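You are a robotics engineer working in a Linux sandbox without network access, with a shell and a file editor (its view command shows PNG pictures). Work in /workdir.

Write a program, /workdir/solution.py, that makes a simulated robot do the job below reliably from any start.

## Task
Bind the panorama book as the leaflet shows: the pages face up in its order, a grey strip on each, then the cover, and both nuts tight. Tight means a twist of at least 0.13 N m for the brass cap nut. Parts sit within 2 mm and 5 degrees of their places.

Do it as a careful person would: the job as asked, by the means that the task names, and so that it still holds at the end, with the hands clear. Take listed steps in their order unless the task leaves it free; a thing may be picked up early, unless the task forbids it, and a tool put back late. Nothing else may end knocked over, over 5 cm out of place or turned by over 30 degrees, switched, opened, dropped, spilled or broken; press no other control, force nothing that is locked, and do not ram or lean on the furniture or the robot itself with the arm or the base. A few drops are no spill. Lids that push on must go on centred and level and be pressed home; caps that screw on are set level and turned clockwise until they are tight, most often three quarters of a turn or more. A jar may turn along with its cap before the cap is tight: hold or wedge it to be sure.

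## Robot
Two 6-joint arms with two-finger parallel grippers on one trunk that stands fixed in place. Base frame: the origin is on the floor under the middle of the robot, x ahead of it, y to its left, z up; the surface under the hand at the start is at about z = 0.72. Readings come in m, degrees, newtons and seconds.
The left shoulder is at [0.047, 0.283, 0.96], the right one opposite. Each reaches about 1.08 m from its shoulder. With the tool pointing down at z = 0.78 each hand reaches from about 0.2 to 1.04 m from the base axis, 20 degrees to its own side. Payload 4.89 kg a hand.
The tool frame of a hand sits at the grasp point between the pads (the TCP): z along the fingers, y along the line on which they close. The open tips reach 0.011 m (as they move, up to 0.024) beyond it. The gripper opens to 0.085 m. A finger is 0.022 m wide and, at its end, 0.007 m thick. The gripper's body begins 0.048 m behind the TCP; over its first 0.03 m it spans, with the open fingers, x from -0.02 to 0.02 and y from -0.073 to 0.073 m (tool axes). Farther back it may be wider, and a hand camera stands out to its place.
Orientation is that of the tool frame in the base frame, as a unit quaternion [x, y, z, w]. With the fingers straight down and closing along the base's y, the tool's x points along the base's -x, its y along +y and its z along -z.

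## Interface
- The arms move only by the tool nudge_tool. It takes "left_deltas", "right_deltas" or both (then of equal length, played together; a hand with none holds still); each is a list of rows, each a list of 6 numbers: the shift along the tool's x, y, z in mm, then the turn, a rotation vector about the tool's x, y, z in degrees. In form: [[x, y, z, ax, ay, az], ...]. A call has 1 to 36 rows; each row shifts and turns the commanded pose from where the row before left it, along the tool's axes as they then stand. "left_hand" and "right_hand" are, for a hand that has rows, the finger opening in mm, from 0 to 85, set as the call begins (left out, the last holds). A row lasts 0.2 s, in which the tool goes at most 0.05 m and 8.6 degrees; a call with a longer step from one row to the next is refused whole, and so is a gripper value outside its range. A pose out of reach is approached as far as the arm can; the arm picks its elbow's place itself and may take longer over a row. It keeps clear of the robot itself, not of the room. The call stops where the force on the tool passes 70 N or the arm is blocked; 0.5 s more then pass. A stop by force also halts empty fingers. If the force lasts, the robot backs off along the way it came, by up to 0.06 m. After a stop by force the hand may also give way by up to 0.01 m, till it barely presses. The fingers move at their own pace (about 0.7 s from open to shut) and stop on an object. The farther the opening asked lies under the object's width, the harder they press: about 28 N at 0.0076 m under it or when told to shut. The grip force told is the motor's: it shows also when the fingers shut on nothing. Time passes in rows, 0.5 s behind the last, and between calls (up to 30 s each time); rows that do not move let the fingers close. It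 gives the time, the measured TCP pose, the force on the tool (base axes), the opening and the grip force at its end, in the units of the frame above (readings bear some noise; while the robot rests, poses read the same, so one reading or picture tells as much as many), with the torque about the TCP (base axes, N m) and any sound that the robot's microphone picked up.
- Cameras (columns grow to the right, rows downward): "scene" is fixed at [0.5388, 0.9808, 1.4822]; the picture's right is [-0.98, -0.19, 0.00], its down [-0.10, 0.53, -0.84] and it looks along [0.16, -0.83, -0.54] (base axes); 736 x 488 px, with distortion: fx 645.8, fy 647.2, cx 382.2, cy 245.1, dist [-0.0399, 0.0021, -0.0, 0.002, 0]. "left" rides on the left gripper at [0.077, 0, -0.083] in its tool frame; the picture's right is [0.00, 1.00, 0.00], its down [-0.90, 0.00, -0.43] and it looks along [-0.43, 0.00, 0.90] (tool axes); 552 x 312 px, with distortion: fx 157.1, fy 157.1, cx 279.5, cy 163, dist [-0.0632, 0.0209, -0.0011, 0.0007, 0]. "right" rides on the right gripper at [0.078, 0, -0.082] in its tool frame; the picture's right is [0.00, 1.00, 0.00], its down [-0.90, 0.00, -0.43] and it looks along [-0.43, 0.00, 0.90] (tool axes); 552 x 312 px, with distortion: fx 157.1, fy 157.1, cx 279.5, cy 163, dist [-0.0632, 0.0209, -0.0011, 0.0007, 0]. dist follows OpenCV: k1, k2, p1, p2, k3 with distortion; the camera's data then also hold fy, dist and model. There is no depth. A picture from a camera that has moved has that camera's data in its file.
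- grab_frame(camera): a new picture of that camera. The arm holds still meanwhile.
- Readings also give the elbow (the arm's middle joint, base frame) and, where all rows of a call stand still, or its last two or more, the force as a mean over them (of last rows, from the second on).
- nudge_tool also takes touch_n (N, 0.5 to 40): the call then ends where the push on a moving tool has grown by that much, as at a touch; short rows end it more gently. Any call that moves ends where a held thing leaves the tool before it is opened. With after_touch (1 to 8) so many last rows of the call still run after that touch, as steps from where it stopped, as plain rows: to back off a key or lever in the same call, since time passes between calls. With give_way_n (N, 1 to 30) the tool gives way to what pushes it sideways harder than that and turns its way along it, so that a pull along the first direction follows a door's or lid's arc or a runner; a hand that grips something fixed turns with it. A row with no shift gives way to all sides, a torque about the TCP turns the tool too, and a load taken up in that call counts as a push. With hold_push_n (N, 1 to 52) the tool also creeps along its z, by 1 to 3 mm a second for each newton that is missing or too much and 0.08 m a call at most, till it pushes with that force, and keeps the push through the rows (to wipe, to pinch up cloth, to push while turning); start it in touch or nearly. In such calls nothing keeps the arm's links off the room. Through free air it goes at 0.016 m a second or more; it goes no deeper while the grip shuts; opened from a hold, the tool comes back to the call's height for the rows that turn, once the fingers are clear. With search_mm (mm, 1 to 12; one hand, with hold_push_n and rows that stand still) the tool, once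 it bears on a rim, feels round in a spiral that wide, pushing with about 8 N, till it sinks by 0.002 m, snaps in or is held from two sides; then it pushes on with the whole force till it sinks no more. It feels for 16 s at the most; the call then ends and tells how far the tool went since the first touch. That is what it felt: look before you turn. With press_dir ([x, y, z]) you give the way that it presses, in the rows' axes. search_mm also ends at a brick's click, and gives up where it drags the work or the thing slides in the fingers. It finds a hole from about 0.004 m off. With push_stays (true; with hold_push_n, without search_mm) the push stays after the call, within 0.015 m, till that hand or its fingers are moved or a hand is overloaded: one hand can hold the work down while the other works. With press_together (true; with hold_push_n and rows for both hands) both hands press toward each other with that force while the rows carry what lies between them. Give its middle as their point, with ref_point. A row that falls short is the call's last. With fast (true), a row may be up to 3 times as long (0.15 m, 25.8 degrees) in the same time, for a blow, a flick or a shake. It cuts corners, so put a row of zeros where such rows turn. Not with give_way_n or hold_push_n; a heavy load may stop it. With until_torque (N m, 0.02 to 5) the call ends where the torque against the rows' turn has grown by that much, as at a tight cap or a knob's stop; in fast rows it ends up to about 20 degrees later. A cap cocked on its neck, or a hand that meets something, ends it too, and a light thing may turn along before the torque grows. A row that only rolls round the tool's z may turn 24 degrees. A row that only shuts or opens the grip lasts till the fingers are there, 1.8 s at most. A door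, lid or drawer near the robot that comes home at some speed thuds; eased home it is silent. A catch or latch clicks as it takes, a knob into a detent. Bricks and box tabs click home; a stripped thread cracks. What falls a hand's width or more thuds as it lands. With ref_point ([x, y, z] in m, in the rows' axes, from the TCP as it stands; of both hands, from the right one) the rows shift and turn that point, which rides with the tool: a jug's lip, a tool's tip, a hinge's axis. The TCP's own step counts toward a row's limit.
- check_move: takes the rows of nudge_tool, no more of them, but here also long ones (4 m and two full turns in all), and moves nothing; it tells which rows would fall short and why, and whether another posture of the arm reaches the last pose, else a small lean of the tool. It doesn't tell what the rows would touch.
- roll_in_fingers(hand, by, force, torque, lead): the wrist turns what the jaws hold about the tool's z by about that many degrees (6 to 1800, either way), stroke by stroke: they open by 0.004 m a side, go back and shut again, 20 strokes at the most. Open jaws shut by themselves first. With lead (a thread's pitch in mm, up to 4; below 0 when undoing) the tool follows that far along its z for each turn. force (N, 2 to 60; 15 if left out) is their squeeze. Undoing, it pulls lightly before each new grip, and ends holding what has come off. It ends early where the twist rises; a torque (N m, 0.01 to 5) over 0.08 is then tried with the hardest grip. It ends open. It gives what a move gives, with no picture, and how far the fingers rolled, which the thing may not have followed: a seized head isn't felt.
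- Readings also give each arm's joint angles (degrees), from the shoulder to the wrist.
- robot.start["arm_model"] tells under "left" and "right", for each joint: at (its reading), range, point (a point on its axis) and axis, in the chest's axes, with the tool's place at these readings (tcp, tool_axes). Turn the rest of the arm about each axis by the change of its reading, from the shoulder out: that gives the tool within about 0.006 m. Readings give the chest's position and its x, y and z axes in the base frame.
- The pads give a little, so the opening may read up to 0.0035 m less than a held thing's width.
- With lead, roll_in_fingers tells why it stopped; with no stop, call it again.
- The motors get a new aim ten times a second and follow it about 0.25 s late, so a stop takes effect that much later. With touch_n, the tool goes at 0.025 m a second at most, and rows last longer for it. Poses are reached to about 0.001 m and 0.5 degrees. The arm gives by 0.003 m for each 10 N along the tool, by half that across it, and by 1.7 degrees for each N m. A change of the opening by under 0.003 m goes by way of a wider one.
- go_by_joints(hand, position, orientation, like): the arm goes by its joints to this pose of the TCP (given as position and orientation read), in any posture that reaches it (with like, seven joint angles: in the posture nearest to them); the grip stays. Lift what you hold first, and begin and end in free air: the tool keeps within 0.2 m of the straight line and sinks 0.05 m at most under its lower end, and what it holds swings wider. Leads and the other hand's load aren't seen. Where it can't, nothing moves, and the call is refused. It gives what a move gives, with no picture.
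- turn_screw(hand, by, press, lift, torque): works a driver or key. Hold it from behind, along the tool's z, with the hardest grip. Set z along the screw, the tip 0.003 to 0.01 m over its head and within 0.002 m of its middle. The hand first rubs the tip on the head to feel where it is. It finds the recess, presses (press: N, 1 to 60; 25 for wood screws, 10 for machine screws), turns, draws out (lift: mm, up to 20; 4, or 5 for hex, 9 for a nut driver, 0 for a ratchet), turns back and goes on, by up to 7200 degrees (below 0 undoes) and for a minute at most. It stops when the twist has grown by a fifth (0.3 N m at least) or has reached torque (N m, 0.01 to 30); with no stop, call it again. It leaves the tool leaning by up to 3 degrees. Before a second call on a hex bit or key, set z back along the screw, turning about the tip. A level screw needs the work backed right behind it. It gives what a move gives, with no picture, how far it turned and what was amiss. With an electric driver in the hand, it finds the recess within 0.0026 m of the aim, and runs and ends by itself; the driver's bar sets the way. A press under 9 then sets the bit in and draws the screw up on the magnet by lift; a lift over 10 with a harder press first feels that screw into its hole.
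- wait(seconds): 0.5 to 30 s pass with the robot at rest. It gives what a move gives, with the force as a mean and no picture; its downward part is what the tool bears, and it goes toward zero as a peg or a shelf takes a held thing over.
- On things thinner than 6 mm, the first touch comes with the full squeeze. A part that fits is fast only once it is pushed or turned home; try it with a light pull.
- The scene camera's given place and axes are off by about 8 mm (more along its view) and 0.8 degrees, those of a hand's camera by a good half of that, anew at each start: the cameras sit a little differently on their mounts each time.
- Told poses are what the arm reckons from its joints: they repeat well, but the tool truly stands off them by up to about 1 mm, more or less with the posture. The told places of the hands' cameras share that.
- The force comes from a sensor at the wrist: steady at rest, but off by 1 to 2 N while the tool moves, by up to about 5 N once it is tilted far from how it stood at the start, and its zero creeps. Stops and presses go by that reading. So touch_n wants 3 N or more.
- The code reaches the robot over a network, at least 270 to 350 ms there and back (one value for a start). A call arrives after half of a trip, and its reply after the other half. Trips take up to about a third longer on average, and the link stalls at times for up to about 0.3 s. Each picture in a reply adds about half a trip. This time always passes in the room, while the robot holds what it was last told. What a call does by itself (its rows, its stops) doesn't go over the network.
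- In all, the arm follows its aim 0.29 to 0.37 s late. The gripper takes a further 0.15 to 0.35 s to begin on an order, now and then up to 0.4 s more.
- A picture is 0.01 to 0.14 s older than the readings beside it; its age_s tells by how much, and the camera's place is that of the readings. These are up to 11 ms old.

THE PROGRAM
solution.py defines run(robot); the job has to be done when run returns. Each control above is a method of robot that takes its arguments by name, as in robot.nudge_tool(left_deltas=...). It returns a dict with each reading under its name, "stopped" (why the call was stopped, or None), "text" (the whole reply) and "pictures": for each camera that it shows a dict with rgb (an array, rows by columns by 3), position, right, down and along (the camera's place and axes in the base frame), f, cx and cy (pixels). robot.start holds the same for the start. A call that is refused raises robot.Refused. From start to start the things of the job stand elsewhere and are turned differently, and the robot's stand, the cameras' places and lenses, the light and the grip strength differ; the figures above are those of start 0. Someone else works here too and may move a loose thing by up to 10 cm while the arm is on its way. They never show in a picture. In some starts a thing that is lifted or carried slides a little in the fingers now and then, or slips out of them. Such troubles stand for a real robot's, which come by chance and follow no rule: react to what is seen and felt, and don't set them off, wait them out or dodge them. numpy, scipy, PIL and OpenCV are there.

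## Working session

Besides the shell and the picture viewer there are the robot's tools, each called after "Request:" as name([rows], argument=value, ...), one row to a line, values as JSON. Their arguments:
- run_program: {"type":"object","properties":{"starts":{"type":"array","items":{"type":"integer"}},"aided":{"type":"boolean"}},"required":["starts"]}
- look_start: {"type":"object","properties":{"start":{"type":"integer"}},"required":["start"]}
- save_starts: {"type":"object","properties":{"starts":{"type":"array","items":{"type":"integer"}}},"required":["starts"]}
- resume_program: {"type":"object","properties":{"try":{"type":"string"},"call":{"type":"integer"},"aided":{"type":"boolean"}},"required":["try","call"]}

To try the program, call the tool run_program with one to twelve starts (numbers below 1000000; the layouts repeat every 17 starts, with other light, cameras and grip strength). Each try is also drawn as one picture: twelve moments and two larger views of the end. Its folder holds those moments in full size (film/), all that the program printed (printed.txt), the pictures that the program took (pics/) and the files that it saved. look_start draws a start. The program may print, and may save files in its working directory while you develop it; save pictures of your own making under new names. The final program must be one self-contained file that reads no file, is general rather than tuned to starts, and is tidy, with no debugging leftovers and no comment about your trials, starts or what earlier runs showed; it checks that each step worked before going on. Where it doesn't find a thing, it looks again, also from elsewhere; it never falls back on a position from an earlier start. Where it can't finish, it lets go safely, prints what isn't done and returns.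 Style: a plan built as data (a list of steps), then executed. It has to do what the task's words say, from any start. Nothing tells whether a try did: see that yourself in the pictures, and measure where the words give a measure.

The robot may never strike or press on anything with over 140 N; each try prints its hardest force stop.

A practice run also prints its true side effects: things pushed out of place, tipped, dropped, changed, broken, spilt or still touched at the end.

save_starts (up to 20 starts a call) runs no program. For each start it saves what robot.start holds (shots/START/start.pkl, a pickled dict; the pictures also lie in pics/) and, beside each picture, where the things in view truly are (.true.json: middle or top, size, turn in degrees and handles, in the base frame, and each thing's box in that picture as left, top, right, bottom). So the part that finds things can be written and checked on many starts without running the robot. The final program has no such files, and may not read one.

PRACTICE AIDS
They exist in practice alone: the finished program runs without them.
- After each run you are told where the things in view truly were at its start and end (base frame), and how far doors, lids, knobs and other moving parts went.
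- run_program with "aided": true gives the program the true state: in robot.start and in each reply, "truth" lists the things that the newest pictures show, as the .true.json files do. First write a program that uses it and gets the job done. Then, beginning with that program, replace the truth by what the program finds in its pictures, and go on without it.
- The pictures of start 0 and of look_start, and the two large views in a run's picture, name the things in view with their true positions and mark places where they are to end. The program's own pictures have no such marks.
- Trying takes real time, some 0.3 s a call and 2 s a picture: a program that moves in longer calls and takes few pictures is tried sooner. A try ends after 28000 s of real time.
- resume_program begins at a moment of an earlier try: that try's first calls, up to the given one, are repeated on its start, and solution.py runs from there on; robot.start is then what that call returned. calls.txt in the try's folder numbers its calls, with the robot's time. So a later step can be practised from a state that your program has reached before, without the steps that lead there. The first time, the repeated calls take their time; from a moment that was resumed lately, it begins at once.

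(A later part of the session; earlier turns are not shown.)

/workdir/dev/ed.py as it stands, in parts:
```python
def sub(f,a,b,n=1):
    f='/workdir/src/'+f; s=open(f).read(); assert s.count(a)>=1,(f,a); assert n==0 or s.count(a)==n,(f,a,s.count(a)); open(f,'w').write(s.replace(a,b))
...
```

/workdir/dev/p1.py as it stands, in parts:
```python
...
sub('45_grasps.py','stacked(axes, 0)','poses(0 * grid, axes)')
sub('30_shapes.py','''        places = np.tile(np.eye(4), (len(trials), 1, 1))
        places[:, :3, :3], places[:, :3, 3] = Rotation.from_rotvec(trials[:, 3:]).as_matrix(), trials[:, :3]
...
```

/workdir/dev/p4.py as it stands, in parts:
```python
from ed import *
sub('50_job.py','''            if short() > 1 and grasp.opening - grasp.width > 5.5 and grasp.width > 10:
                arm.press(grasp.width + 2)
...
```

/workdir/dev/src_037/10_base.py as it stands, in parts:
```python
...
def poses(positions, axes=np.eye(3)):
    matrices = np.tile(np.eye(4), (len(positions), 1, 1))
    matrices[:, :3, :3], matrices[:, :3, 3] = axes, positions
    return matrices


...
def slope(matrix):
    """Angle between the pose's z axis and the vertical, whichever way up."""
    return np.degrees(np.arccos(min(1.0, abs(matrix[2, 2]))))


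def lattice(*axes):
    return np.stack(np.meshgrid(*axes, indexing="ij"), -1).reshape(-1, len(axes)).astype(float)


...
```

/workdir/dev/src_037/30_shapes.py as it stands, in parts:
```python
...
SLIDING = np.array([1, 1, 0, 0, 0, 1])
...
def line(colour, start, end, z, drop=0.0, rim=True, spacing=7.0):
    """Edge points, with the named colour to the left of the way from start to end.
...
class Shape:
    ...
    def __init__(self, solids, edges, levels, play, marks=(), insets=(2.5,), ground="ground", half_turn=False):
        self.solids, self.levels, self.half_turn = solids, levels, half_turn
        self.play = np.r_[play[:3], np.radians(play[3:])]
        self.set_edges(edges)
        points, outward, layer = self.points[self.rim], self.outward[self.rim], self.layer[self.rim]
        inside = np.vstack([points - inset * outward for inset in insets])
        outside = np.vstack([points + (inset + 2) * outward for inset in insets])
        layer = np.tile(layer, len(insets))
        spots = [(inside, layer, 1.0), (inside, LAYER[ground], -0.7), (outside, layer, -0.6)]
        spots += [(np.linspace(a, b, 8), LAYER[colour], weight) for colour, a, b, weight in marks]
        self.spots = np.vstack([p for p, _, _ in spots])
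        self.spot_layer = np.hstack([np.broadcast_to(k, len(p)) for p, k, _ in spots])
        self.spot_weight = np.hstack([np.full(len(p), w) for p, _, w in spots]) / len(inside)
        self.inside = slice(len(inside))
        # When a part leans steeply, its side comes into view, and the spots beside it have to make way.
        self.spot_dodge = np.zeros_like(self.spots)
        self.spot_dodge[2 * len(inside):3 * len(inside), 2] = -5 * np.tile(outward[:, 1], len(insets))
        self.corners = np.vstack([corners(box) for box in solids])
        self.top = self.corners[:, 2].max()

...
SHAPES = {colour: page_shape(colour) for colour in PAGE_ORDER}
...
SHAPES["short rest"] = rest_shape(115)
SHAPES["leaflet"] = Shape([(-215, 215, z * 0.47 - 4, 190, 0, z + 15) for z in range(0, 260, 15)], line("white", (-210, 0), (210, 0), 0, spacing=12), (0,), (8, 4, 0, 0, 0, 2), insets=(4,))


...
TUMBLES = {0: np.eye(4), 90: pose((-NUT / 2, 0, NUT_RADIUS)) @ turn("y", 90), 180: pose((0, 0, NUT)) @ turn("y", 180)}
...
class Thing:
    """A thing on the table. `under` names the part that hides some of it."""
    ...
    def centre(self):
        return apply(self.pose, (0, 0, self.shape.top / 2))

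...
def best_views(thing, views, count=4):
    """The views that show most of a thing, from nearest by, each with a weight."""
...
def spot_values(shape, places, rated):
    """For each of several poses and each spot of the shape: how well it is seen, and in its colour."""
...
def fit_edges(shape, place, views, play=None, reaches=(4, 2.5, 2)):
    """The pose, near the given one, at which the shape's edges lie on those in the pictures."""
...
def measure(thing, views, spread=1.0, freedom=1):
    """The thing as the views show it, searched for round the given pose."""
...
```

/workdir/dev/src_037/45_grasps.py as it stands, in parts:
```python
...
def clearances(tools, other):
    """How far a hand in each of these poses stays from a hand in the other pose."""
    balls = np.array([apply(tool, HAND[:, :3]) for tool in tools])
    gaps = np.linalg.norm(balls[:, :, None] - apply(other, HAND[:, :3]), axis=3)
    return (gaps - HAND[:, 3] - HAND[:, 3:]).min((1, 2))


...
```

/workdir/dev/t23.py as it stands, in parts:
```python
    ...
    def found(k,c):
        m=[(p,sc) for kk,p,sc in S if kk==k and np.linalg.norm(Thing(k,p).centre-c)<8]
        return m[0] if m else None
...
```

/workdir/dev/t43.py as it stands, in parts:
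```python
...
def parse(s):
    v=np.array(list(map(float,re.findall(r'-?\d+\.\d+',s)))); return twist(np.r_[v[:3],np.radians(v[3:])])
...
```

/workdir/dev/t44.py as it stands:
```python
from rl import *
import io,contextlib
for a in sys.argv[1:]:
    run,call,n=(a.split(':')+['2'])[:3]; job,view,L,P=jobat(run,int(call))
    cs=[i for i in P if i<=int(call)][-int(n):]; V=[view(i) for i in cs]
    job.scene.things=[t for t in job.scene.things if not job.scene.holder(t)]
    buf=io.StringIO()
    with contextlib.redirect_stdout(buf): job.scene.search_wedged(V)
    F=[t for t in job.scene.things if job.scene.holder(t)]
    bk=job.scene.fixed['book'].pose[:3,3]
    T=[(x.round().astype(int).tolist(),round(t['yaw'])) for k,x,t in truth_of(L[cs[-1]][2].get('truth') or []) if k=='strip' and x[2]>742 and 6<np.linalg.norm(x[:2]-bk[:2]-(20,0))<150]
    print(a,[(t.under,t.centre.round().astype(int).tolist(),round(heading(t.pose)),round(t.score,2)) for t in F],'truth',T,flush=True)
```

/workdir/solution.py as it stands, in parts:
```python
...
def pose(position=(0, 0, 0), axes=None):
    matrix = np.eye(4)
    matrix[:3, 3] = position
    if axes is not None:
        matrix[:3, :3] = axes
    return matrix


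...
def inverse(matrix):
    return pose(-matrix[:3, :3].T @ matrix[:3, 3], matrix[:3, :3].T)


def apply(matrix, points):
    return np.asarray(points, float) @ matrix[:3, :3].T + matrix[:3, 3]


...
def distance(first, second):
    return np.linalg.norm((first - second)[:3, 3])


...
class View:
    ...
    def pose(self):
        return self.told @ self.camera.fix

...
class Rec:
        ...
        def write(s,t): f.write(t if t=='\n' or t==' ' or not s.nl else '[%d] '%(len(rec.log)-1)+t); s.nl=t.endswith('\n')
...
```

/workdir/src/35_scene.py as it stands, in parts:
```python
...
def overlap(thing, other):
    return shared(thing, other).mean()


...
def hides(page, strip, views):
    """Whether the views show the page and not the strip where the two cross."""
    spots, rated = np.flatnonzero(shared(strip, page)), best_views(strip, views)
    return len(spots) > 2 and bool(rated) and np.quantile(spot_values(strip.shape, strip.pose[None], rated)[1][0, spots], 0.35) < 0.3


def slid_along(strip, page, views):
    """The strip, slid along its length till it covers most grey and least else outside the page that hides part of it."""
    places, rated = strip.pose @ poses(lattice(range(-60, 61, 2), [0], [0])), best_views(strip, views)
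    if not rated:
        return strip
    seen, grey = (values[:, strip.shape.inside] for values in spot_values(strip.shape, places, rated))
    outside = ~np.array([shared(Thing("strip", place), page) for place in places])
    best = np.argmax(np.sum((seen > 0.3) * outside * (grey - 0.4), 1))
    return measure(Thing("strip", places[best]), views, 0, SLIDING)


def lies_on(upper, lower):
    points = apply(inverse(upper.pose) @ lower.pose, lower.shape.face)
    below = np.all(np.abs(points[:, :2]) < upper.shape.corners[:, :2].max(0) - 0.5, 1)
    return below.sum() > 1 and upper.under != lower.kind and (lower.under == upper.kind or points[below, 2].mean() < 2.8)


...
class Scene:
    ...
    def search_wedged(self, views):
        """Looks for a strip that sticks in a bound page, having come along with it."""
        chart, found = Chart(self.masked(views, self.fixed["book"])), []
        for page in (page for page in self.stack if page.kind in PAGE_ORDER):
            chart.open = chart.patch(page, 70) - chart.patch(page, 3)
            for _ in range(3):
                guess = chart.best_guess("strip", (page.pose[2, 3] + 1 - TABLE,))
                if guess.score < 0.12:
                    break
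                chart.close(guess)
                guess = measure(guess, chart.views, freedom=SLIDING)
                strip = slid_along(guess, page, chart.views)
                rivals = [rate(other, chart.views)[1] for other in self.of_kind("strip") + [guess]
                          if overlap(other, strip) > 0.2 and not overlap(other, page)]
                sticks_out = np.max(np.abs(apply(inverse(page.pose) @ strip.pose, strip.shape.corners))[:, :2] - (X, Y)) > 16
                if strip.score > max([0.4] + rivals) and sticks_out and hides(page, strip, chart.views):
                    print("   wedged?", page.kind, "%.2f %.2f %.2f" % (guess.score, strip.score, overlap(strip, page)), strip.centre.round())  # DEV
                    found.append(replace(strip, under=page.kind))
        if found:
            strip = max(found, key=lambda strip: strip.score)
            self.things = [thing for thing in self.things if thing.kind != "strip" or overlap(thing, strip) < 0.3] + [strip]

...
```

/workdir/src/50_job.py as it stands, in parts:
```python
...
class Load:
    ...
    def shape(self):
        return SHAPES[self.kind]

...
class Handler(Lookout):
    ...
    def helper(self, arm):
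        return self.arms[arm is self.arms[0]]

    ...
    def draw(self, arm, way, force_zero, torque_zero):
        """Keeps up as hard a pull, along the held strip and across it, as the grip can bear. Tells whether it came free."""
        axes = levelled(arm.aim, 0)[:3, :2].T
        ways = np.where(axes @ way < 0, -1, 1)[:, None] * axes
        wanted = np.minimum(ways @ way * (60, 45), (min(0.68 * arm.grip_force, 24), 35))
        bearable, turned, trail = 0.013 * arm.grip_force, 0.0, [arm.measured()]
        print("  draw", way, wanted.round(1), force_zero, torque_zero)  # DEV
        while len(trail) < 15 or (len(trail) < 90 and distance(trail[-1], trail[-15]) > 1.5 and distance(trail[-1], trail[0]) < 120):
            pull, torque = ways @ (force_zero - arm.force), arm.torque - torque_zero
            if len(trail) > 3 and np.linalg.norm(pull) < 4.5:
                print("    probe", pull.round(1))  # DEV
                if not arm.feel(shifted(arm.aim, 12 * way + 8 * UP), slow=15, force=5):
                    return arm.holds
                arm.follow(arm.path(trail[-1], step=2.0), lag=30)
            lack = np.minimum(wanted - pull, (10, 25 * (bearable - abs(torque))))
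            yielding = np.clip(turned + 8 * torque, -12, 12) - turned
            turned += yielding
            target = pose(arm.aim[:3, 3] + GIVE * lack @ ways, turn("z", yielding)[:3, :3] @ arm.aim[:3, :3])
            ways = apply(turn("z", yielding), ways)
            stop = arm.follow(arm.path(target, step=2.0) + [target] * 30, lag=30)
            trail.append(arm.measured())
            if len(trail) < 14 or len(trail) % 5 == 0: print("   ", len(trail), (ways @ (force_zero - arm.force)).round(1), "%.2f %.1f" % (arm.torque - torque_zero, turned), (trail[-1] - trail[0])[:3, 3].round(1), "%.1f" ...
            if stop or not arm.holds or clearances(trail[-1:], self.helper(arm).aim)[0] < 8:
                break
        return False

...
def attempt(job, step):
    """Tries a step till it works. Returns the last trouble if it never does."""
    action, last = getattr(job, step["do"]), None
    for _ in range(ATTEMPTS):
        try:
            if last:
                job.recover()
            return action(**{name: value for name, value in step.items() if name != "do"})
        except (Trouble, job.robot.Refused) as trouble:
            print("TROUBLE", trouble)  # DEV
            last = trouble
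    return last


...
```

```bash
cd /workdir/dev; cat > /tmp/e4.py <<'EOF'
from ed import *
s=open('/workdir/src/35_scene.py').read()
a=s.index('                guess = measure(guess, chart.views, freedom=SLIDING)\n'); b=s.index('            self.things = [thing for thing in self.things if thing.kind != "strip" or overlap(thing, strip) < 0.3]')
s=s[:a]+'''                strip = slid_along(measure(guess, chart.views, freedom=SLIDING), page, chart.views)
                grey = grey_beside(page, strip, chart.views) if strip.score > 0.3 and hides(page, strip, chart.views) else 0
                if grey > 0.6:
                    print("   wedged?", page.kind, "%.2f %.2f %.2f" % (grey, strip.score, overlap(strip, page)), strip.centre.round())  # DEV
                    found.append((strip.score + grey, replace(strip, under=page.kind)))
        if found:
            strip = max(found, key=lambda pair: pair[0])[1]
'''+s[b:]
s=s.replace('''def slid_along(strip, page, views):
''','''def grey_beside(page, strip, views):
    """How grey the strip looks right where it leaves the page; 0 if it hardly sticks out."""
    points = apply(inverse(page.pose) @ strip.pose, strip.shape.spots[strip.shape.inside])
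    beyond = np.max(np.abs(points[:, :2]) - (X, Y), 1)
    grey = spot_values(strip.shape, strip.pose[None], best_views(strip, views))[1][0, strip.shape.inside]
    return grey[(beyond > 2) & (beyond < 14)].mean() if beyond.max() > 14 else 0


def slid_along(strip, page, views):
''')
open('/workdir/src/35_scene.py','w').write(s)
sub('30_shapes.py','''for z in range(0, 260, 15)], line("white"''','''for z in range(0, 260, 15)],
                          line("white"''')
sub('50_job.py','''        while len(trail) < 15 or (len(trail) < 90 and distance(trail[-1], trail[-15]) > 1.5 and distance(trail[-1], trail[0]) < 120):
''','''        while len(trail) < 15 or (len(trail) < 90 and distance(trail[-1], trail[-15]) > 1.5):
''')
EOF
PYTHONPATH=. python3 /tmp/e4.py; cd ..; python3 dev/mk.py; cd dev; (python3 t44.py 037_start83:261 037_start83:772 037_start83:881 037_start66:244  037_start85:222 037_start85:279 037_start85:345 036_start68:203 036_start68:384 $(sed -n 1p /tmp/c.txt) > /tmp/a.txt 2>&1 &  python3 t44.py 037_start75:154 037_start75:197 037_start81:215 037_start81:260 037_start81:276 036_start64:207 036_start64:202 036_start68:199 $(sed -n 2p /tmp/c.txt) > /tmp/b.txt 2>&1; wait); cat /tmp/a.txt /tmp/b.txt | grep -v '\[\] truth \[\]'; cd ..; python3 dev/mk.py final; awk 'length>150 {print NR": "$0}' solution.py
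```

```text
037_start83:261 [('green', [851, -144, 754], 112, np.float64(0.58))] truth [([850, -144, 753], 112)]
037_start83:772 [('green', [787, -137, 754], 43, np.float64(0.62))] truth [([786, -137, 753], 43)]
037_start83:881 [('green', [765, -133, 754], 32, np.float64(0.65))] truth [([764, -133, 752], 31)]
037_start66:244 [('green', [851, -145, 755], 112, np.float64(0.56))] truth [([851, -145, 754], 112)]
037_start85:222 [('green', [827, -76, 752], 132, np.float64(0.6))] truth [([827, -77, 755], 132)]
037_start85:279 [('green', [836, -96, 752], 145, np.float64(0.65))] truth [([836, -96, 755], 145)]
037_start85:345 [('green', [834, -112, 752], 131, np.float64(0.6))] truth [([834, -112, 754], 131)]
036_start68:203 [('green', [827, -77, 754], 133, np.float64(0.58))] truth [([827, -78, 755], 132)]
036_start68:384 [('green', [845, -132, 754], 152, np.float64(0.75))] truth [([845, -133, 754], 152)]
037_start83:204:4 [('green', [850, -143, 754], 112, np.float64(0.65))] truth [([850, -144, 753], 112)]
037_start75:154 [('yellow', [802, -4, 748], 105, np.float64(0.64))] truth [([802, -5, 749], -75)]
037_start75:197 [('yellow', [797, -4, 748], 108, np.float64(0.67))] truth [([798, -6, 750], -71)]
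037_start81:215 [('green', [765, -119, 754], 28, np.float64(0.62))] truth [([766, -119, 756], 29)]
037_start81:260 [('green', [754, -99, 754], 15, np.float64(0.58))] truth [([755, -99, 757], 16)]
037_start81:276 [('green', [754, -101, 754], 18, np.float64(0.57))] truth [([755, -99, 757], 16)]
036_start64:207 [('green', [783, -107, 755], 28, np.float64(0.57))] truth [([766, -118, 756], 28)]
036_start64:202 [] truth [([766, -118, 756], 28)]
036_start68:199 [('green', [827, -77, 754], 133, np.float64(0.6))] truth [([827, -78, 755], 132)]
037_start66:207:4 [('green', [850, -143, 755], 112, np.float64(0.63))] truth [([851, -145, 753], 112)]
037_start75:149:4 [('yellow', [801, -5, 748], 105, np.float64(0.62))] truth [([802, -5, 749], -75)]
037_start81:210:4 [('green', [766, -119, 754], 29, np.float64(0.7))] truth [([766, -119, 756], 29)]
037_start85:217:4 [('green', [827, -76, 752], 132, np.float64(0.61))] truth [([827, -77, 755], 132)]
1759:         place = thing.pose if slope(thing.pose @ TUMBLES[thing.tumble]) > 40 else fit_edges(thing.shape, thing.pose, views, thing.shape.play * SLIDING)
```

```bash
cd /workdir; cat src/45_grasps.py
```

```text
# ------------------------------------------------------------------------------------ grasps

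def gripper_points(opening, closed=None):
    """Points on the gripper's underside in the tool frame, over all the way that its fingers close."""
    closed = opening if closed is None else closed
    tip, half = tip_reach(closed), opening / 2
    finger = np.vstack([lattice(np.linspace(-11, 11, 5), np.linspace(closed / 2, half + 7.2, 4), [tip]),
                        *(lattice((-11, 0, 11), (half, half + 7 + 0.4 * rise), [tip - rise]) for rise in (4, 8, 12, 17)),
                        lattice((-15, 0, 15), (half + 10, half + 20), (tip - 22, tip - 34)),
                        lattice((-20, 20), (12, 42, 73), [-45])])
    return np.vstack([finger, finger * (1, -1, 1), lattice((60, 97), (-20, 0, 20), (-58, -100))])


SHUT_FINGERS = gripper_points(0)
# Balls that cover a hand with its camera and wrist: x, y and z in the tool frame, and the radius.
HAND = np.array([(0, 0, 10, 15), (0, -25, -25, 22), (0, 25, -25, 22), (0, -45, -60, 28), (0, 45, -60, 28), (78, 0, -83, 32)]
                + [(0, 0, -z, 48) for z in range(110, 300, 45)], float)


def clearances(tools, other):
    """How far a hand in each of these poses stays from a hand in the other pose."""
    balls = np.array([apply(tool, HAND[:, :3]) for tool in tools])
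    gaps = np.linalg.norm(balls[:, :, None] - apply(other, HAND[:, :3]), axis=3)
    return (gaps - HAND[:, 3] - HAND[:, 3:]).min((1, 2))


class Relief:
    """How high the things on the table stand, mm by mm."""

    ORIGIN, SIZE = np.array([400, -800]), np.array([900, 1600])

    def __init__(self, things):
        heights = np.full(self.SIZE, TABLE, np.float32)
        for thing in things:
            normal = thing.pose[:3, 2]
            for box in thing.shape.solids:
                points = apply(thing.pose, corners(box)) - (*self.ORIGIN, 0)
                low, high = (np.clip(bound[:2].round().astype(int), 0, self.SIZE) for bound in (points.min(0), points.max(0) + 1))
                if np.all(high > low):
                    outline = cv2.convexHull(((points[:, :2] - low)[:, ::-1] * 16).astype(np.int32))
                    inside = cv2.fillConvexPoly(np.zeros(high - low, np.uint8), outline, 1, shift=4)
                    cells = lattice(*map(range, low, high)).reshape(*(high - low), 2)
                    top = np.minimum(points[1, 2] - (cells - points[1, :2]) @ normal[:2] / normal[2], points[:, 2].max())
                    window = heights[low[0]:high[0], low[1]:high[1]]
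                    window[:] = np.maximum(window, inside * top)
        self.maps = {0: heights}

    def room(self, places, points, margin):
        """For each pose, how far the lowest of the points stays above all that is within the margin."""
        if margin not in self.maps:
            disc = np.linalg.norm(lattice(*[range(-margin, margin + 1)] * 2), axis=1) < margin + 0.5
            self.maps[margin] = cv2.dilate(self.maps[0], disc.reshape(2 * margin + 1, -1).astype(np.uint8))
        places = np.float32(places)
        x, y, z = (places[..., axis, :3] @ np.float32(points).T + places[..., axis, 3:] for axis in range(3))
        rows, columns = (np.clip(c - first + 0.5, 0, size - 1).astype(int) for c, first, size in zip((x, y), self.ORIGIN, self.SIZE))
        return (z - self.maps[margin][rows, columns]).min(-1)


@dataclass
class Span:
    """Two opposite edges to take a part by: their y, their heights, and how low the tips should go."""
    sides: tuple
    tops: tuple
    level: float
    cost: float = 0.0


SPANS = {colour: [Span((-Y, Y), (PAGE, HINGE), -1.5), Span((-Y, 10), (PAGE, PAGE), HINGE, 1.0)] for colour in PAGE_ORDER}
SPANS.update(strip=[Span((-8, 8), (STRIP, STRIP), -1.5)], cover=[Span((-Y, Y), (COVER, COVER), -1.5)],
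             nut=[Span((-NUT_RADIUS, NUT_RADIUS), (NUT, NUT), 3.0)])
# The gap between a pad and the part on the way down, the margin kept to other things, and the cost.
APPROACHES = ((5.0, 4, 0.0), (3.0, 2, 0.8), (1.5, 1, 2.5), (1.2, 0, 6.0))


@dataclass
class Grasp:
    """A way to take a thing.

    `lands` tells if the tips go down on something, `slack` how far short they may stop, and `hold` is
    the thing's pose in the tool frame.
    """
    thing: Thing
    tool: np.ndarray
    width: float
    opening: float
    lands: bool
    slack: float
    cost: float
    hold: np.ndarray


def grasps(thing, relief):
    """The ways to take a thing by two opposite edges without touching others. A tumbled nut is taken aslant, so that it can be righted."""
    if thing.kind == "nut":
        spins = [0] if thing.tumble == 90 else range(0, 360, 10)
        grid = lattice([0], spins, (0, -6, 6, -12, 12), range(-40, 41, 8), (0, 180) if thing.tumble else [0])
    else:
        upright = np.degrees(np.arctan2(-thing.pose[2, 1], thing.pose[2, 2]))
        rolls = np.r_[0, -5, 5, -10, 10, np.clip((0.75 * upright, upright), -25, 25)]
        grid = lattice(range(-60, 61, 5), [0], rolls, range(-40, 41, 8), (0, 180))
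    offset, spin, roll, pitch, flip = grid.T
    spun = Rotation.from_euler("z", spin, degrees=True)
    axes = (spun * Rotation.from_euler("XYZ", np.c_[roll, pitch, flip], degrees=True)).as_matrix() @ FINGERS_DOWN[:3, :3]
    along = axes[:, :, 2]
    lean = np.degrees(np.arccos(np.clip(-along @ thing.pose[2, :3], -1, 1)))
    corner = np.abs(np.tan(np.radians(pitch))) * (thing.kind != "nut")
    found = []
    for span, (gap, margin, tightness) in itertools.product(SPANS[thing.kind], APPROACHES):
        def point(y, z):
            return spun.apply(np.c_[offset, np.full((len(offset), 2), (y, z))])

        middle = point(np.mean(span.sides), (np.mean(span.tops) + max(span.level, 0)) / 2)

        def depth(y, z):
            return np.sum((point(y, z) - middle) * along, 1)

        if span.level == HINGE:
            wanted = depth(span.sides[1], HINGE) - 11 * corner - (gap + 7.5) * np.sin(np.radians(np.maximum(-roll, 0)))
        else:
            wanted = np.maximum(*(depth(y, span.level) for y in span.sides)) - 7 * corner
        widths = np.ptp(span.sides) * np.cos(np.radians(roll)) + (min(span.tops) - max(span.level, 0)) * np.abs(np.sin(np.radians(roll)))
        reached, room, tools = wanted.copy(), np.zeros(len(grid)), np.zeros((len(grid), 4, 4))
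        for width in np.unique(widths):
            chosen = np.flatnonzero((widths == width) & (lean < 45))
            points = gripper_points(width + 2 * gap, width)
            for _ in range(3):
                reached[chosen] += np.minimum(room[chosen], 0) / np.cos(np.radians(lean[chosen]))
                tools[chosen] = thing.pose @ poses(middle[chosen] + (reached[chosen, None] - tip_reach(width)) * along[chosen], axes[chosen])
                room[chosen] = relief.room(tools[chosen], points, margin)
        bites = np.array([(reached + 7 * corner - depth(y, top)) * -along[:, 2] for y, top in zip(span.sides, span.tops)])
        bite = bites.min(0) / (2.5 if thing.kind == "nut" else 1)
        costs = (span.cost + tightness + (offset / 32) ** 2 + (pitch / 22) ** 2 + (lean / 40) ** 2 + np.minimum((roll / 7) ** 2, 5 + np.abs(roll) / 8)
                 + 0.8 * np.maximum(3.3 - bite, 0) ** 2 + bool(thing.tumble) * (40 - pitch) / 5)
        for k in np.flatnonzero((lean < 45) & (room > -0.2) & (bite > 1.0) & (bites.max(0) < 32)):
            lands = room[k] < 1 or span.level == HINGE
            found.append(Grasp(thing, tools[k], widths[k], widths[k] + 2 * gap, lands, 2.5 if lands else 4.0, costs[k],
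                               inverse(tools[k]) @ thing.pose @ turn("z", spin[k]) @ TUMBLES[thing.tumble]))
    return found


def pinches(thing, relief):
    """The ways to take a part that leans steeply by its two faces, at its upper edge. It lines up with the fingers as they close."""
    steepness = np.degrees(np.arctan2(abs(thing.pose[2, 1]), thing.pose[2, 2]))
    if thing.kind == "nut" or steepness < 24:
        return []
    side, half = np.sign(thing.pose[2, 1]), thing.shape.corners[:, 1].max()
    thickness, depth = SPANS[thing.kind][0].tops[int(side > 0)], min(half + 1, 14)
    grid, found = lattice(range(-50, 51, 10), range(-30, 31, 10), (0, 180)), []
    offset, pitch, flip = grid.T
    edges = thing.pose @ poses(np.c_[offset, np.full((len(grid), 2), (side * half, thickness / 2))])
    axes = Rotation.from_euler("ZXZ", np.c_[pitch, np.full(len(grid), -90 * side), flip], degrees=True).as_matrix()
    fingers = poses(0 * grid, axes) @ pose((0, 0, tip_reach(thickness) - depth)) @ FINGERS_DOWN
    for lean, (gap, margin, tightness) in itertools.product(range(-20, 51, 10), APPROACHES):
        skew = 90 - steepness - lean
        if not -6 < skew < (70 if thing.kind == "strip" else 32):
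            continue
        sway = min(depth * np.tan(np.radians(skew)), 2 * half * np.sin(np.radians(skew)))
        opening = thickness + abs(sway) + gap + 4
        lined_up = edges @ turn("x", side * skew) @ pose((0, 0, (sway + 4 - gap) / 2))
        tools, points, back = lined_up @ fingers, gripper_points(opening, thickness), np.zeros(len(grid))
        for _ in range(3):
            room = relief.room(tools @ poses(-back[:, None] * UP), points, margin)
            back += np.clip(room, -20, 0) / tools[:, 2, 2]
        tools = tools @ poses(-back[:, None] * UP)
        soles = lattice((-8, 0, 8), np.outer((-1, 1), opening / 2 + np.array([1.5, 3.5, 5.5])).ravel(), [tip_reach(thickness)])
        lands = relief.room(tools, soles, 0) < 1.5
        hover = np.where(lands, 0, np.clip(1.5 - room, 0, 1.5))
        bites = depth - back - hover
        costs = (3 + 3 * tightness + (offset / 32) ** 2 + (pitch / 22) ** 2 + (lean / 30) ** 2 + 8 * (depth / np.maximum(bites, 1) - 1)
                 + (skew / (50 if thing.kind == "strip" else 14)) ** 2)
        for k in np.flatnonzero((room > -0.3) & (bites > 0.3 * depth) & (tools[:, 2, 2] < -0.55)):
            tool = tools[k] @ pose((0, 0, -hover[k]))
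            hold = inverse(tool) @ lined_up[k] @ inverse(edges[k]) @ thing.pose
            found.append(Grasp(thing, tool, thickness, opening, lands[k], max(bites[k] - 2, 2.5), costs[k], hold))
    return found


def shut_fingers(yaw, leans):
    """Poses of the shut hand with its lowest point at the origin, for each lean and each quarter turn, and their leans."""
    tools = np.array([tool_pose((0, 0, 0), yaw + quarter, lean[:2]) @ pose((0, 0, -tip_reach(0))) for lean in leans for quarter in range(0, 360, 90)])
    tools[:, 2, 3] -= (tools[:, 2, :3] @ SHUT_FINGERS.T).min(1) + tools[:, 2, 3]
    return tools, np.repeat(np.linalg.norm(leans, axis=1), 4)


def pushes(thing, shift, outward):
    """How shut fingers can slide a part by a shift: costs, poses, stroke, and whether they rub on its top or shove from behind."""
    half, way = thing.shape.corners[:, :2].max(0), unit(shift)
    local, across, leans = (way @ thing.pose[:3, :3])[:2], np.cross(way, UP), np.radians(range(0, 41, 8))
    axis = np.abs(local).argmax()
    if abs(local[axis]) > (0.99, 0.94)[axis]:
        tools, lean = shut_fingers(heading(thing.pose), [angle * pivot for angle in leans for pivot in (np.cross(outward, UP), way, -way)])
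        for gap, aside in lattice((10, 14, 18, 23), (0, -2, 2, -4, 4)):
            spot = apply(thing.pose, -np.sign(local[axis]) * (half[axis] + gap) * np.eye(3)[axis]) + aside * across
            yield gap / 20 + abs(aside) / 4 + lean, shifted(tools, spot), shift + (gap - 8) * way, False
    if abs(thing.pose[2, 0]) < 0.25:
        tools, lean = shut_fingers(heading(thing.pose), np.outer(leans, np.cross(outward, UP)))
        for spot in lattice((0, -20, 20, -40, 40), (0, -4, 4)):
            # A rubbed part lags behind the fingers, so they go farther, as far as they can stay on it.
            lead = min(0.6 * np.linalg.norm(shift), np.min((half + 3 - spot * np.sign(local)) / (np.abs(local) + 1e-6)))
            yield (5 + abs(spot[0]) / 40 - lead / np.linalg.norm(shift) + slope(thing.pose) / 8 + 5 * lean,
                   shifted(tools, apply(thing.pose, np.r_[spot, thing.shape.top])), shift + lead * way, True)


def finger_zone(kind):
    """Points on the ground beside a part that must be free if it is to be taken by its middle."""
    half = SHAPES[kind].corners[:, 1].max()
    return lattice(range(-15, 16, 5), np.r_[half:half + 16:4, -half:-half - 16:-4], [0])
```

```bash
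cd /workdir/dev; cat > /tmp/e5.py <<'EOF'
from ed import *
sub('50_job.py','''            if stop or not arm.holds or clearances(trail[-1:], self.helper(arm).aim)[0] < 8:
''','''            if stop or not arm.holds or distance(trail[-1], trail[0]) > 120 or clearances(trail[-1:], self.helper(arm).aim)[0] < 8:
''')
sub('50_job.py','''        place = thing.pose if slope(thing.pose @ TUMBLES[thing.tumble]) > 40 else fit_edges(thing.shape, thing.pose, views, thing.shape.play * SLIDING)
''','''        steep = slope(thing.pose @ TUMBLES[thing.tumble]) > 40
        place = thing.pose if steep else fit_edges(thing.shape, thing.pose, views, thing.shape.play * SLIDING)
''')
EOF
PYTHONPATH=. python3 /tmp/e5.py; cd ..; python3 dev/mk.py; cd dev; python3 t45.py 036_start64:202 036_start64:207; grep wedged ../runs/036_start64/out.txt; python3 rl.py full 036_start64 200 202 205 207
```

```text
64:202
64:207
    g 0.57 guess 0.57/0.30 near 0.91 far 0.82 known []
[202]    wedged? green 0.42 0.50 0.43 [803. -99. 755.]
[207]    wedged? red 0.33 0.31 0.30 [ 784. -102.  744.]
[207]    wedged? yellow 0.42 0.43 0.05 [ 753. -125.  749.]
[207]    wedged? green 0.41 0.57 0.30 [ 783. -107.  755.]
```

View /workdir/v/a.png

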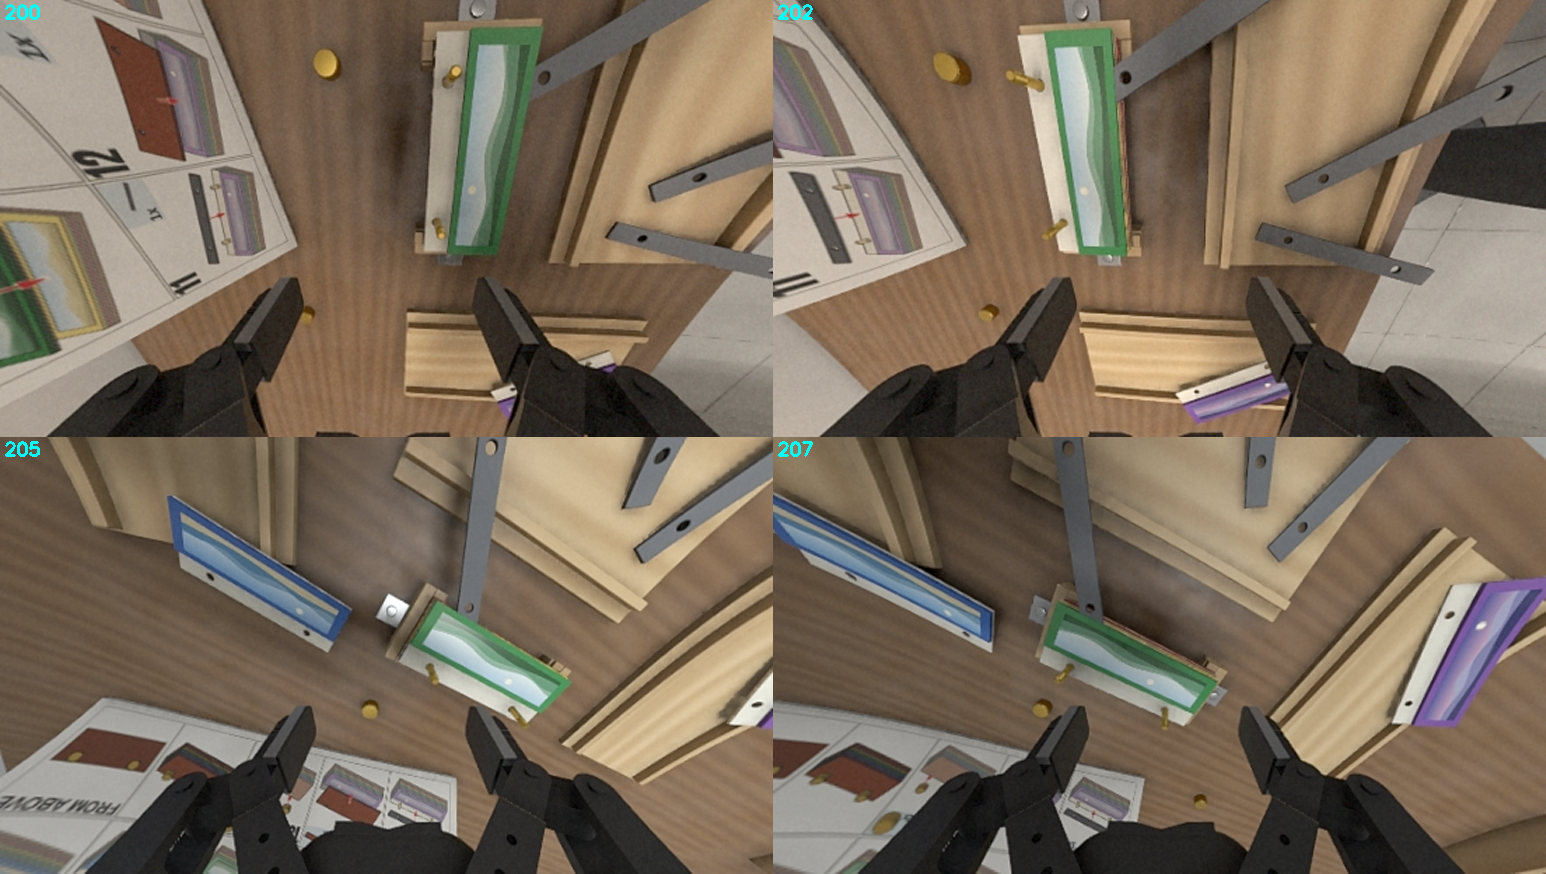

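```bash
cd /workdir/dev; cat > /tmp/e6.py <<'EOF'
from ed import *
s=open('/workdir/src/35_scene.py').read()
a=s.index('def grey_beside('); b=s.index('def lies_on(')
s=s[:a]+'''def beyond(page, place):
    """How far each spot of a strip in this pose lies outside the page."""
    return np.max(np.abs(apply(inverse(page.pose) @ place, SHAPES["strip"].spots)[:, :2]) - (X, Y), 1)


def grey_beside(page, strip, views):
    """How grey the strip looks right where it leaves the page; 0 if it hardly sticks out."""
    gaps = beyond(page, strip.pose)[strip.shape.inside]
    grey = spot_values(strip.shape, strip.pose[None], best_views(strip, views))[1][0, strip.shape.inside]
    return grey[(gaps > 2) & (gaps < 14)].mean() if gaps.max() > 14 else 0


def slid_along(strip, page, views):
    """The strip, slid along its length till its ends and holes match what is seen of it outside the page."""
    shape, slides, rated = strip.shape, lattice(range(-60, 61, 2), [0], [0]), best_views(strip, views)
    if not rated:
        return strip
    places = strip.pose @ poses(slides)
    seen, grey = spot_values(shape, places, rated)
    counts = (seen > 0.3) & np.array([beyond(page, place) > 0 for place in places])
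    gains = (counts * (grey - 0.4))[:, shape.inside].sum(1) + 0.5 * (counts * (0.7 - grey))[:, shape.marks].sum(1)
    return measure(Thing("strip", places[np.argmax(gains - 0.005 * np.abs(slides[:, 0]))]), views, 0, SLIDING)


'''+s[b:]
open('/workdir/src/35_scene.py','w').write(s)
sub('30_shapes.py','''        self.inside = slice(len(inside))
''','''        self.inside, self.marks = slice(len(inside)), slice(3 * len(inside), None)
''')
EOF
PYTHONPATH=. python3 /tmp/e6.py; cd ..; python3 dev/mk.py; cd dev; (python3 t44.py 037_start83:261 037_start83:772 037_start83:881 037_start66:244  037_start85:222 037_start85:279 037_start85:345 036_start68:203 036_start68:384 $(sed -n 1p /tmp/c.txt) > /tmp/a.txt 2>&1 &  python3 t44.py 037_start75:154 037_start75:197 037_start81:215 037_start81:260 037_start81:276 036_start64:207 036_start64:202 036_start68:199 037_start81:210 037_start81:205 037_start83:199 037_start66:202 $(sed -n 2p /tmp/c.txt) > /tmp/b.txt 2>&1; wait); cat /tmp/a.txt /tmp/b.txt | grep -v '\[\] truth \[\]'
```

```text
037_start83:261 [('green', [851, -144, 754], 112, np.float64(0.58))] truth [([850, -144, 753], 112)]
037_start83:772 [('green', [787, -137, 754], 43, np.float64(0.62))] truth [([786, -137, 753], 43)]
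037_start83:881 [('green', [765, -133, 754], 32, np.float64(0.65))] truth [([764, -133, 752], 31)]
037_start66:244 [('green', [851, -145, 755], 112, np.float64(0.56))] truth [([851, -145, 754], 112)]
037_start85:222 [('green', [827, -76, 752], 132, np.float64(0.6))] truth [([827, -77, 755], 132)]
037_start85:279 [('green', [836, -96, 752], 145, np.float64(0.65))] truth [([836, -96, 755], 145)]
037_start85:345 [('green', [834, -112, 752], 131, np.float64(0.6))] truth [([834, -112, 754], 131)]
036_start68:203 [('green', [827, -77, 754], 133, np.float64(0.58))] truth [([827, -78, 755], 132)]
036_start68:384 [('green', [845, -132, 754], 152, np.float64(0.75))] truth [([845, -133, 754], 152)]
037_start83:204:4 [('green', [850, -143, 754], 112, np.float64(0.65))] truth [([850, -144, 753], 112)]
037_start75:154 [('yellow', [802, -4, 748], 105, np.float64(0.64))] truth [([802, -5, 749], -75)]
037_start75:197 [('yellow', [797, -4, 748], 108, np.float64(0.67))] truth [([798, -6, 750], -71)]
037_start81:215 [('green', [765, -119, 754], 28, np.float64(0.62))] truth [([766, -119, 756], 29)]
037_start81:260 [('green', [754, -99, 754], 15, np.float64(0.58))] truth [([755, -99, 757], 16)]
037_start81:276 [('green', [754, -101, 754], 18, np.float64(0.57))] truth [([755, -99, 757], 16)]
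036_start64:207 [('green', [765, -117, 755], 29, np.float64(0.65))] truth [([766, -118, 756], 28)]
036_start64:202 [('green', [766, -119, 755], 28, np.float64(0.62))] truth [([766, -118, 756], 28)]
036_start68:199 [('green', [827, -77, 754], 133, np.float64(0.6))] truth [([827, -78, 755], 132)]
037_start81:210 [('green', [766, -120, 754], 29, np.float64(0.69))] truth [([766, -119, 756], 29)]
037_start81:205 [('yellow', [767, -119, 750], 27, np.float64(0.6))] truth [([766, -119, 756], 29)]
037_start83:199 [] truth [([850, -144, 753], 112)]
037_start66:202 [] truth [([851, -145, 753], 112)]
037_start66:207:4 [('green', [850, -143, 755], 112, np.float64(0.63))] truth [([851, -145, 753], 112)]
037_start75:149:4 [('yellow', [801, -5, 748], 105, np.float64(0.62))] truth [([802, -5, 749], -75)]
037_start81:210:4 [('green', [766, -119, 754], 29, np.float64(0.7))] truth [([766, -119, 756], 29)]
037_start85:217:4 [('green', [827, -76, 752], 132, np.float64(0.61))] truth [([827, -77, 755], 132)]
```

```bash
cd /workdir/dev; cat > /tmp/e7.py <<'EOF'
from ed import *
sub('50_job.py','''    """Tries a step till it works. Returns the last trouble if it never does."""
''','''    """Tries a step till it works. Returns the last trouble, a fit that broke down included, if it never does."""
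''')
sub('50_job.py','''        except (Trouble, job.robot.Refused) as trouble:
''','''        except (Trouble, job.robot.Refused, ValueError, cv2.error) as trouble:
''')
EOF
PYTHONPATH=. python3 /tmp/e7.py; cd ..; python3 dev/mk.py final; python3 /tmp/lint.py; python3 -c "
import importlib.util as u; s=u.spec_from_file_location('s','/workdir/solution.py'); import sys; m=u.module_from_spec(s); sys.modules['s']=m; s.loader.exec_module(m); print(len(m.PLAN), m.ATTEMPTS)"; tail -32 solution.py; grep -n "def unwedge" -A66 solution.py; cp -r src dev/src_038; cp solution.py dev/final_038.py
```

```text
unused method Binder thread
unused method Binder screw
unused method Binder tighten
unused method Binder withdraw
unused run
undefined []
[]
['            print(f"Stopped: {trouble}. Not done:", "; ".join(" ".join(map(str, left.values())) for left in steps[index:]))', '    print("The book is bound.")']
blank3 [] 2207
18 10
            self.park(arm)


ATTEMPTS = 10


def attempt(job, step):
    """Tries a step till it works. Returns the last trouble, a fit that broke down included, if it never does."""
    action, last = getattr(job, step["do"]), None
    for _ in range(ATTEMPTS):
        try:
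            if last:
                job.recover()
            return action(**{name: value for name, value in step.items() if name != "do"})
        except (Trouble, job.robot.Refused, ValueError, cv2.error) as trouble:
            last = trouble
    return last


def execute(job, steps):
    for index, step in enumerate(steps):
        trouble = attempt(job, step)
        if trouble:
            attempt(job, {"do": "recover"})
            attempt(job, {"do": "withdraw"})
            print(f"Stopped: {trouble}. Not done:", "; ".join(" ".join(map(str, left.values())) for left in steps[index:]))
            return
    print("The book is bound.")


def run(robot):
    execute(Binder(robot), PLAN)
1834:    def unwedge(self, move):
1835-        """Draws a strip out of the bound page that it sticks in, or part of the way, while the other hand holds the book down."""
1836-        arm, helper, strip, free = move.arm, self.helper(move.arm), move.thing, False
1837-        tool = self.approach(arm, move.grasp)
1838-        unloaded = arm.force, arm.torque
1839-        self.close_on(arm, move.grasp, tool)
1840-        try:
1841-            arm.grip(0)
1842-            self.hold_book(helper, move.brace)
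1843-            free = self.draw(arm, unit(move.shift), *unloaded)
1844-        finally:
1845-            strip.pose = arm.measured() @ arm.load.hold
1846-            if not free:
1847-                arm.load = None
1848-                arm.follow(arm.path(arm.measured(), step=3.0), lag=30)
1849-                arm.grip(move.grasp.opening)
1850-            self.leave_book(helper, move.brace)
1851-        if free:
1852-            self.lift_off(arm, strip)
1853-            self.put_down(arm, self.arms)
1854-            self.measure_book()
1855-        else:
1856-            arm.lift(25)
1857-            self.inspect(arm, strip)
1858-
1859-    def beside(self, arm, brace, height):
1860-        """The pose by way of which the helping hand comes and goes on its own side."""
1861-        return arm.drawn_in(shifted(brace, (0, 150 * np.sign(arm.base[1]), height)))
1862-
1863-    def hold_book(self, arm, brace):
1864-        arm.move(self.beside(arm, brace, 85), shifted(brace, UP * 25), opening=0)
1865-        if not arm.feel(shifted(brace, -UP * 8), slow=16):
1866-            raise Trouble("the helping hand did not meet the book")
1867-        arm.bear_down(HOLD_DOWN, *[arm.aim] * 4, push_stays=True)
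1868-
1869-    def leave_book(self, arm, brace):
1870-        """Eases the push off, lets the book settle, and only then goes up and away."""
1871-        if distance(arm.aim, brace) < 40:
1872-            eased = arm.drawn_in(shifted(arm.aim, UP * 23))
1873-            arm.follow(arm.path(eased, step=2.0) + [eased] * 15, lag=50)
1874-            arm.aim = arm.measured()
1875-            arm.follow(arm.path(arm.drawn_in(shifted(brace, UP * 30)), self.beside(arm, brace, 85), step=10.0), lag=50)
1876-            arm.aim = arm.measured()
1877-        self.park(arm)
1878-
1879-    def draw(self, arm, way, force_zero, torque_zero):
1880-        """Keeps up as hard a pull, along the held strip and across it, as the grip can bear. Tells whether it came free."""
1881-        axes = levelled(arm.aim, 0)[:3, :2].T
1882-        ways = np.where(axes @ way < 0, -1, 1)[:, None] * axes
1883-        wanted = np.minimum(ways @ way * (60, 45), (min(0.68 * arm.grip_force, 24), 35))
1884-        bearable, turned, trail = 0.013 * arm.grip_force, 0.0, [arm.measured()]
1885-        while len(trail) < 15 or (len(trail) < 90 and distance(trail[-1], trail[-15]) > 1.5):
1886-            pull, torque = ways @ (force_zero - arm.force), arm.torque - torque_zero
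1887-            if len(trail) > 3 and np.linalg.norm(pull) < 4.5:
1888-                if not arm.feel(shifted(arm.aim, 12 * way + 8 * UP), slow=15, force=5):
1889-                    return arm.holds
1890-                arm.follow(arm.path(trail[-1], step=2.0), lag=30)
1891-            lack = np.minimum(wanted - pull, (10, 25 * (bearable - abs(torque))))
1892-            yielding = np.clip(turned + 8 * torque, -12, 12) - turned
1893-            turned += yielding
1894-            target = pose(arm.aim[:3, 3] + GIVE * lack @ ways, turn("z", yielding)[:3, :3] @ arm.aim[:3, :3])
1895-            ways = apply(turn("z", yielding), ways)
1896-            stop = arm.follow(arm.path(target, step=2.0) + [target] * 30, lag=30)
1897-            trail.append(arm.measured())
1898-            if stop or not arm.holds or distance(trail[-1], trail[0]) > 120 or clearances(trail[-1:], self.helper(arm).aim)[0] < 8:
1899-                break
1900-        return False
```

```bash
cd /workdir; cmp solution.py dev/final_038.py && echo same; wc solution.py; python3 -c "import ast;ast.parse(open('solution.py').read())"; ls runs | tail -5
```

```text
same
  2206  13532 112780 solution.py
037_start81
037_start83
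037_start85
037_start90
037_start91
```

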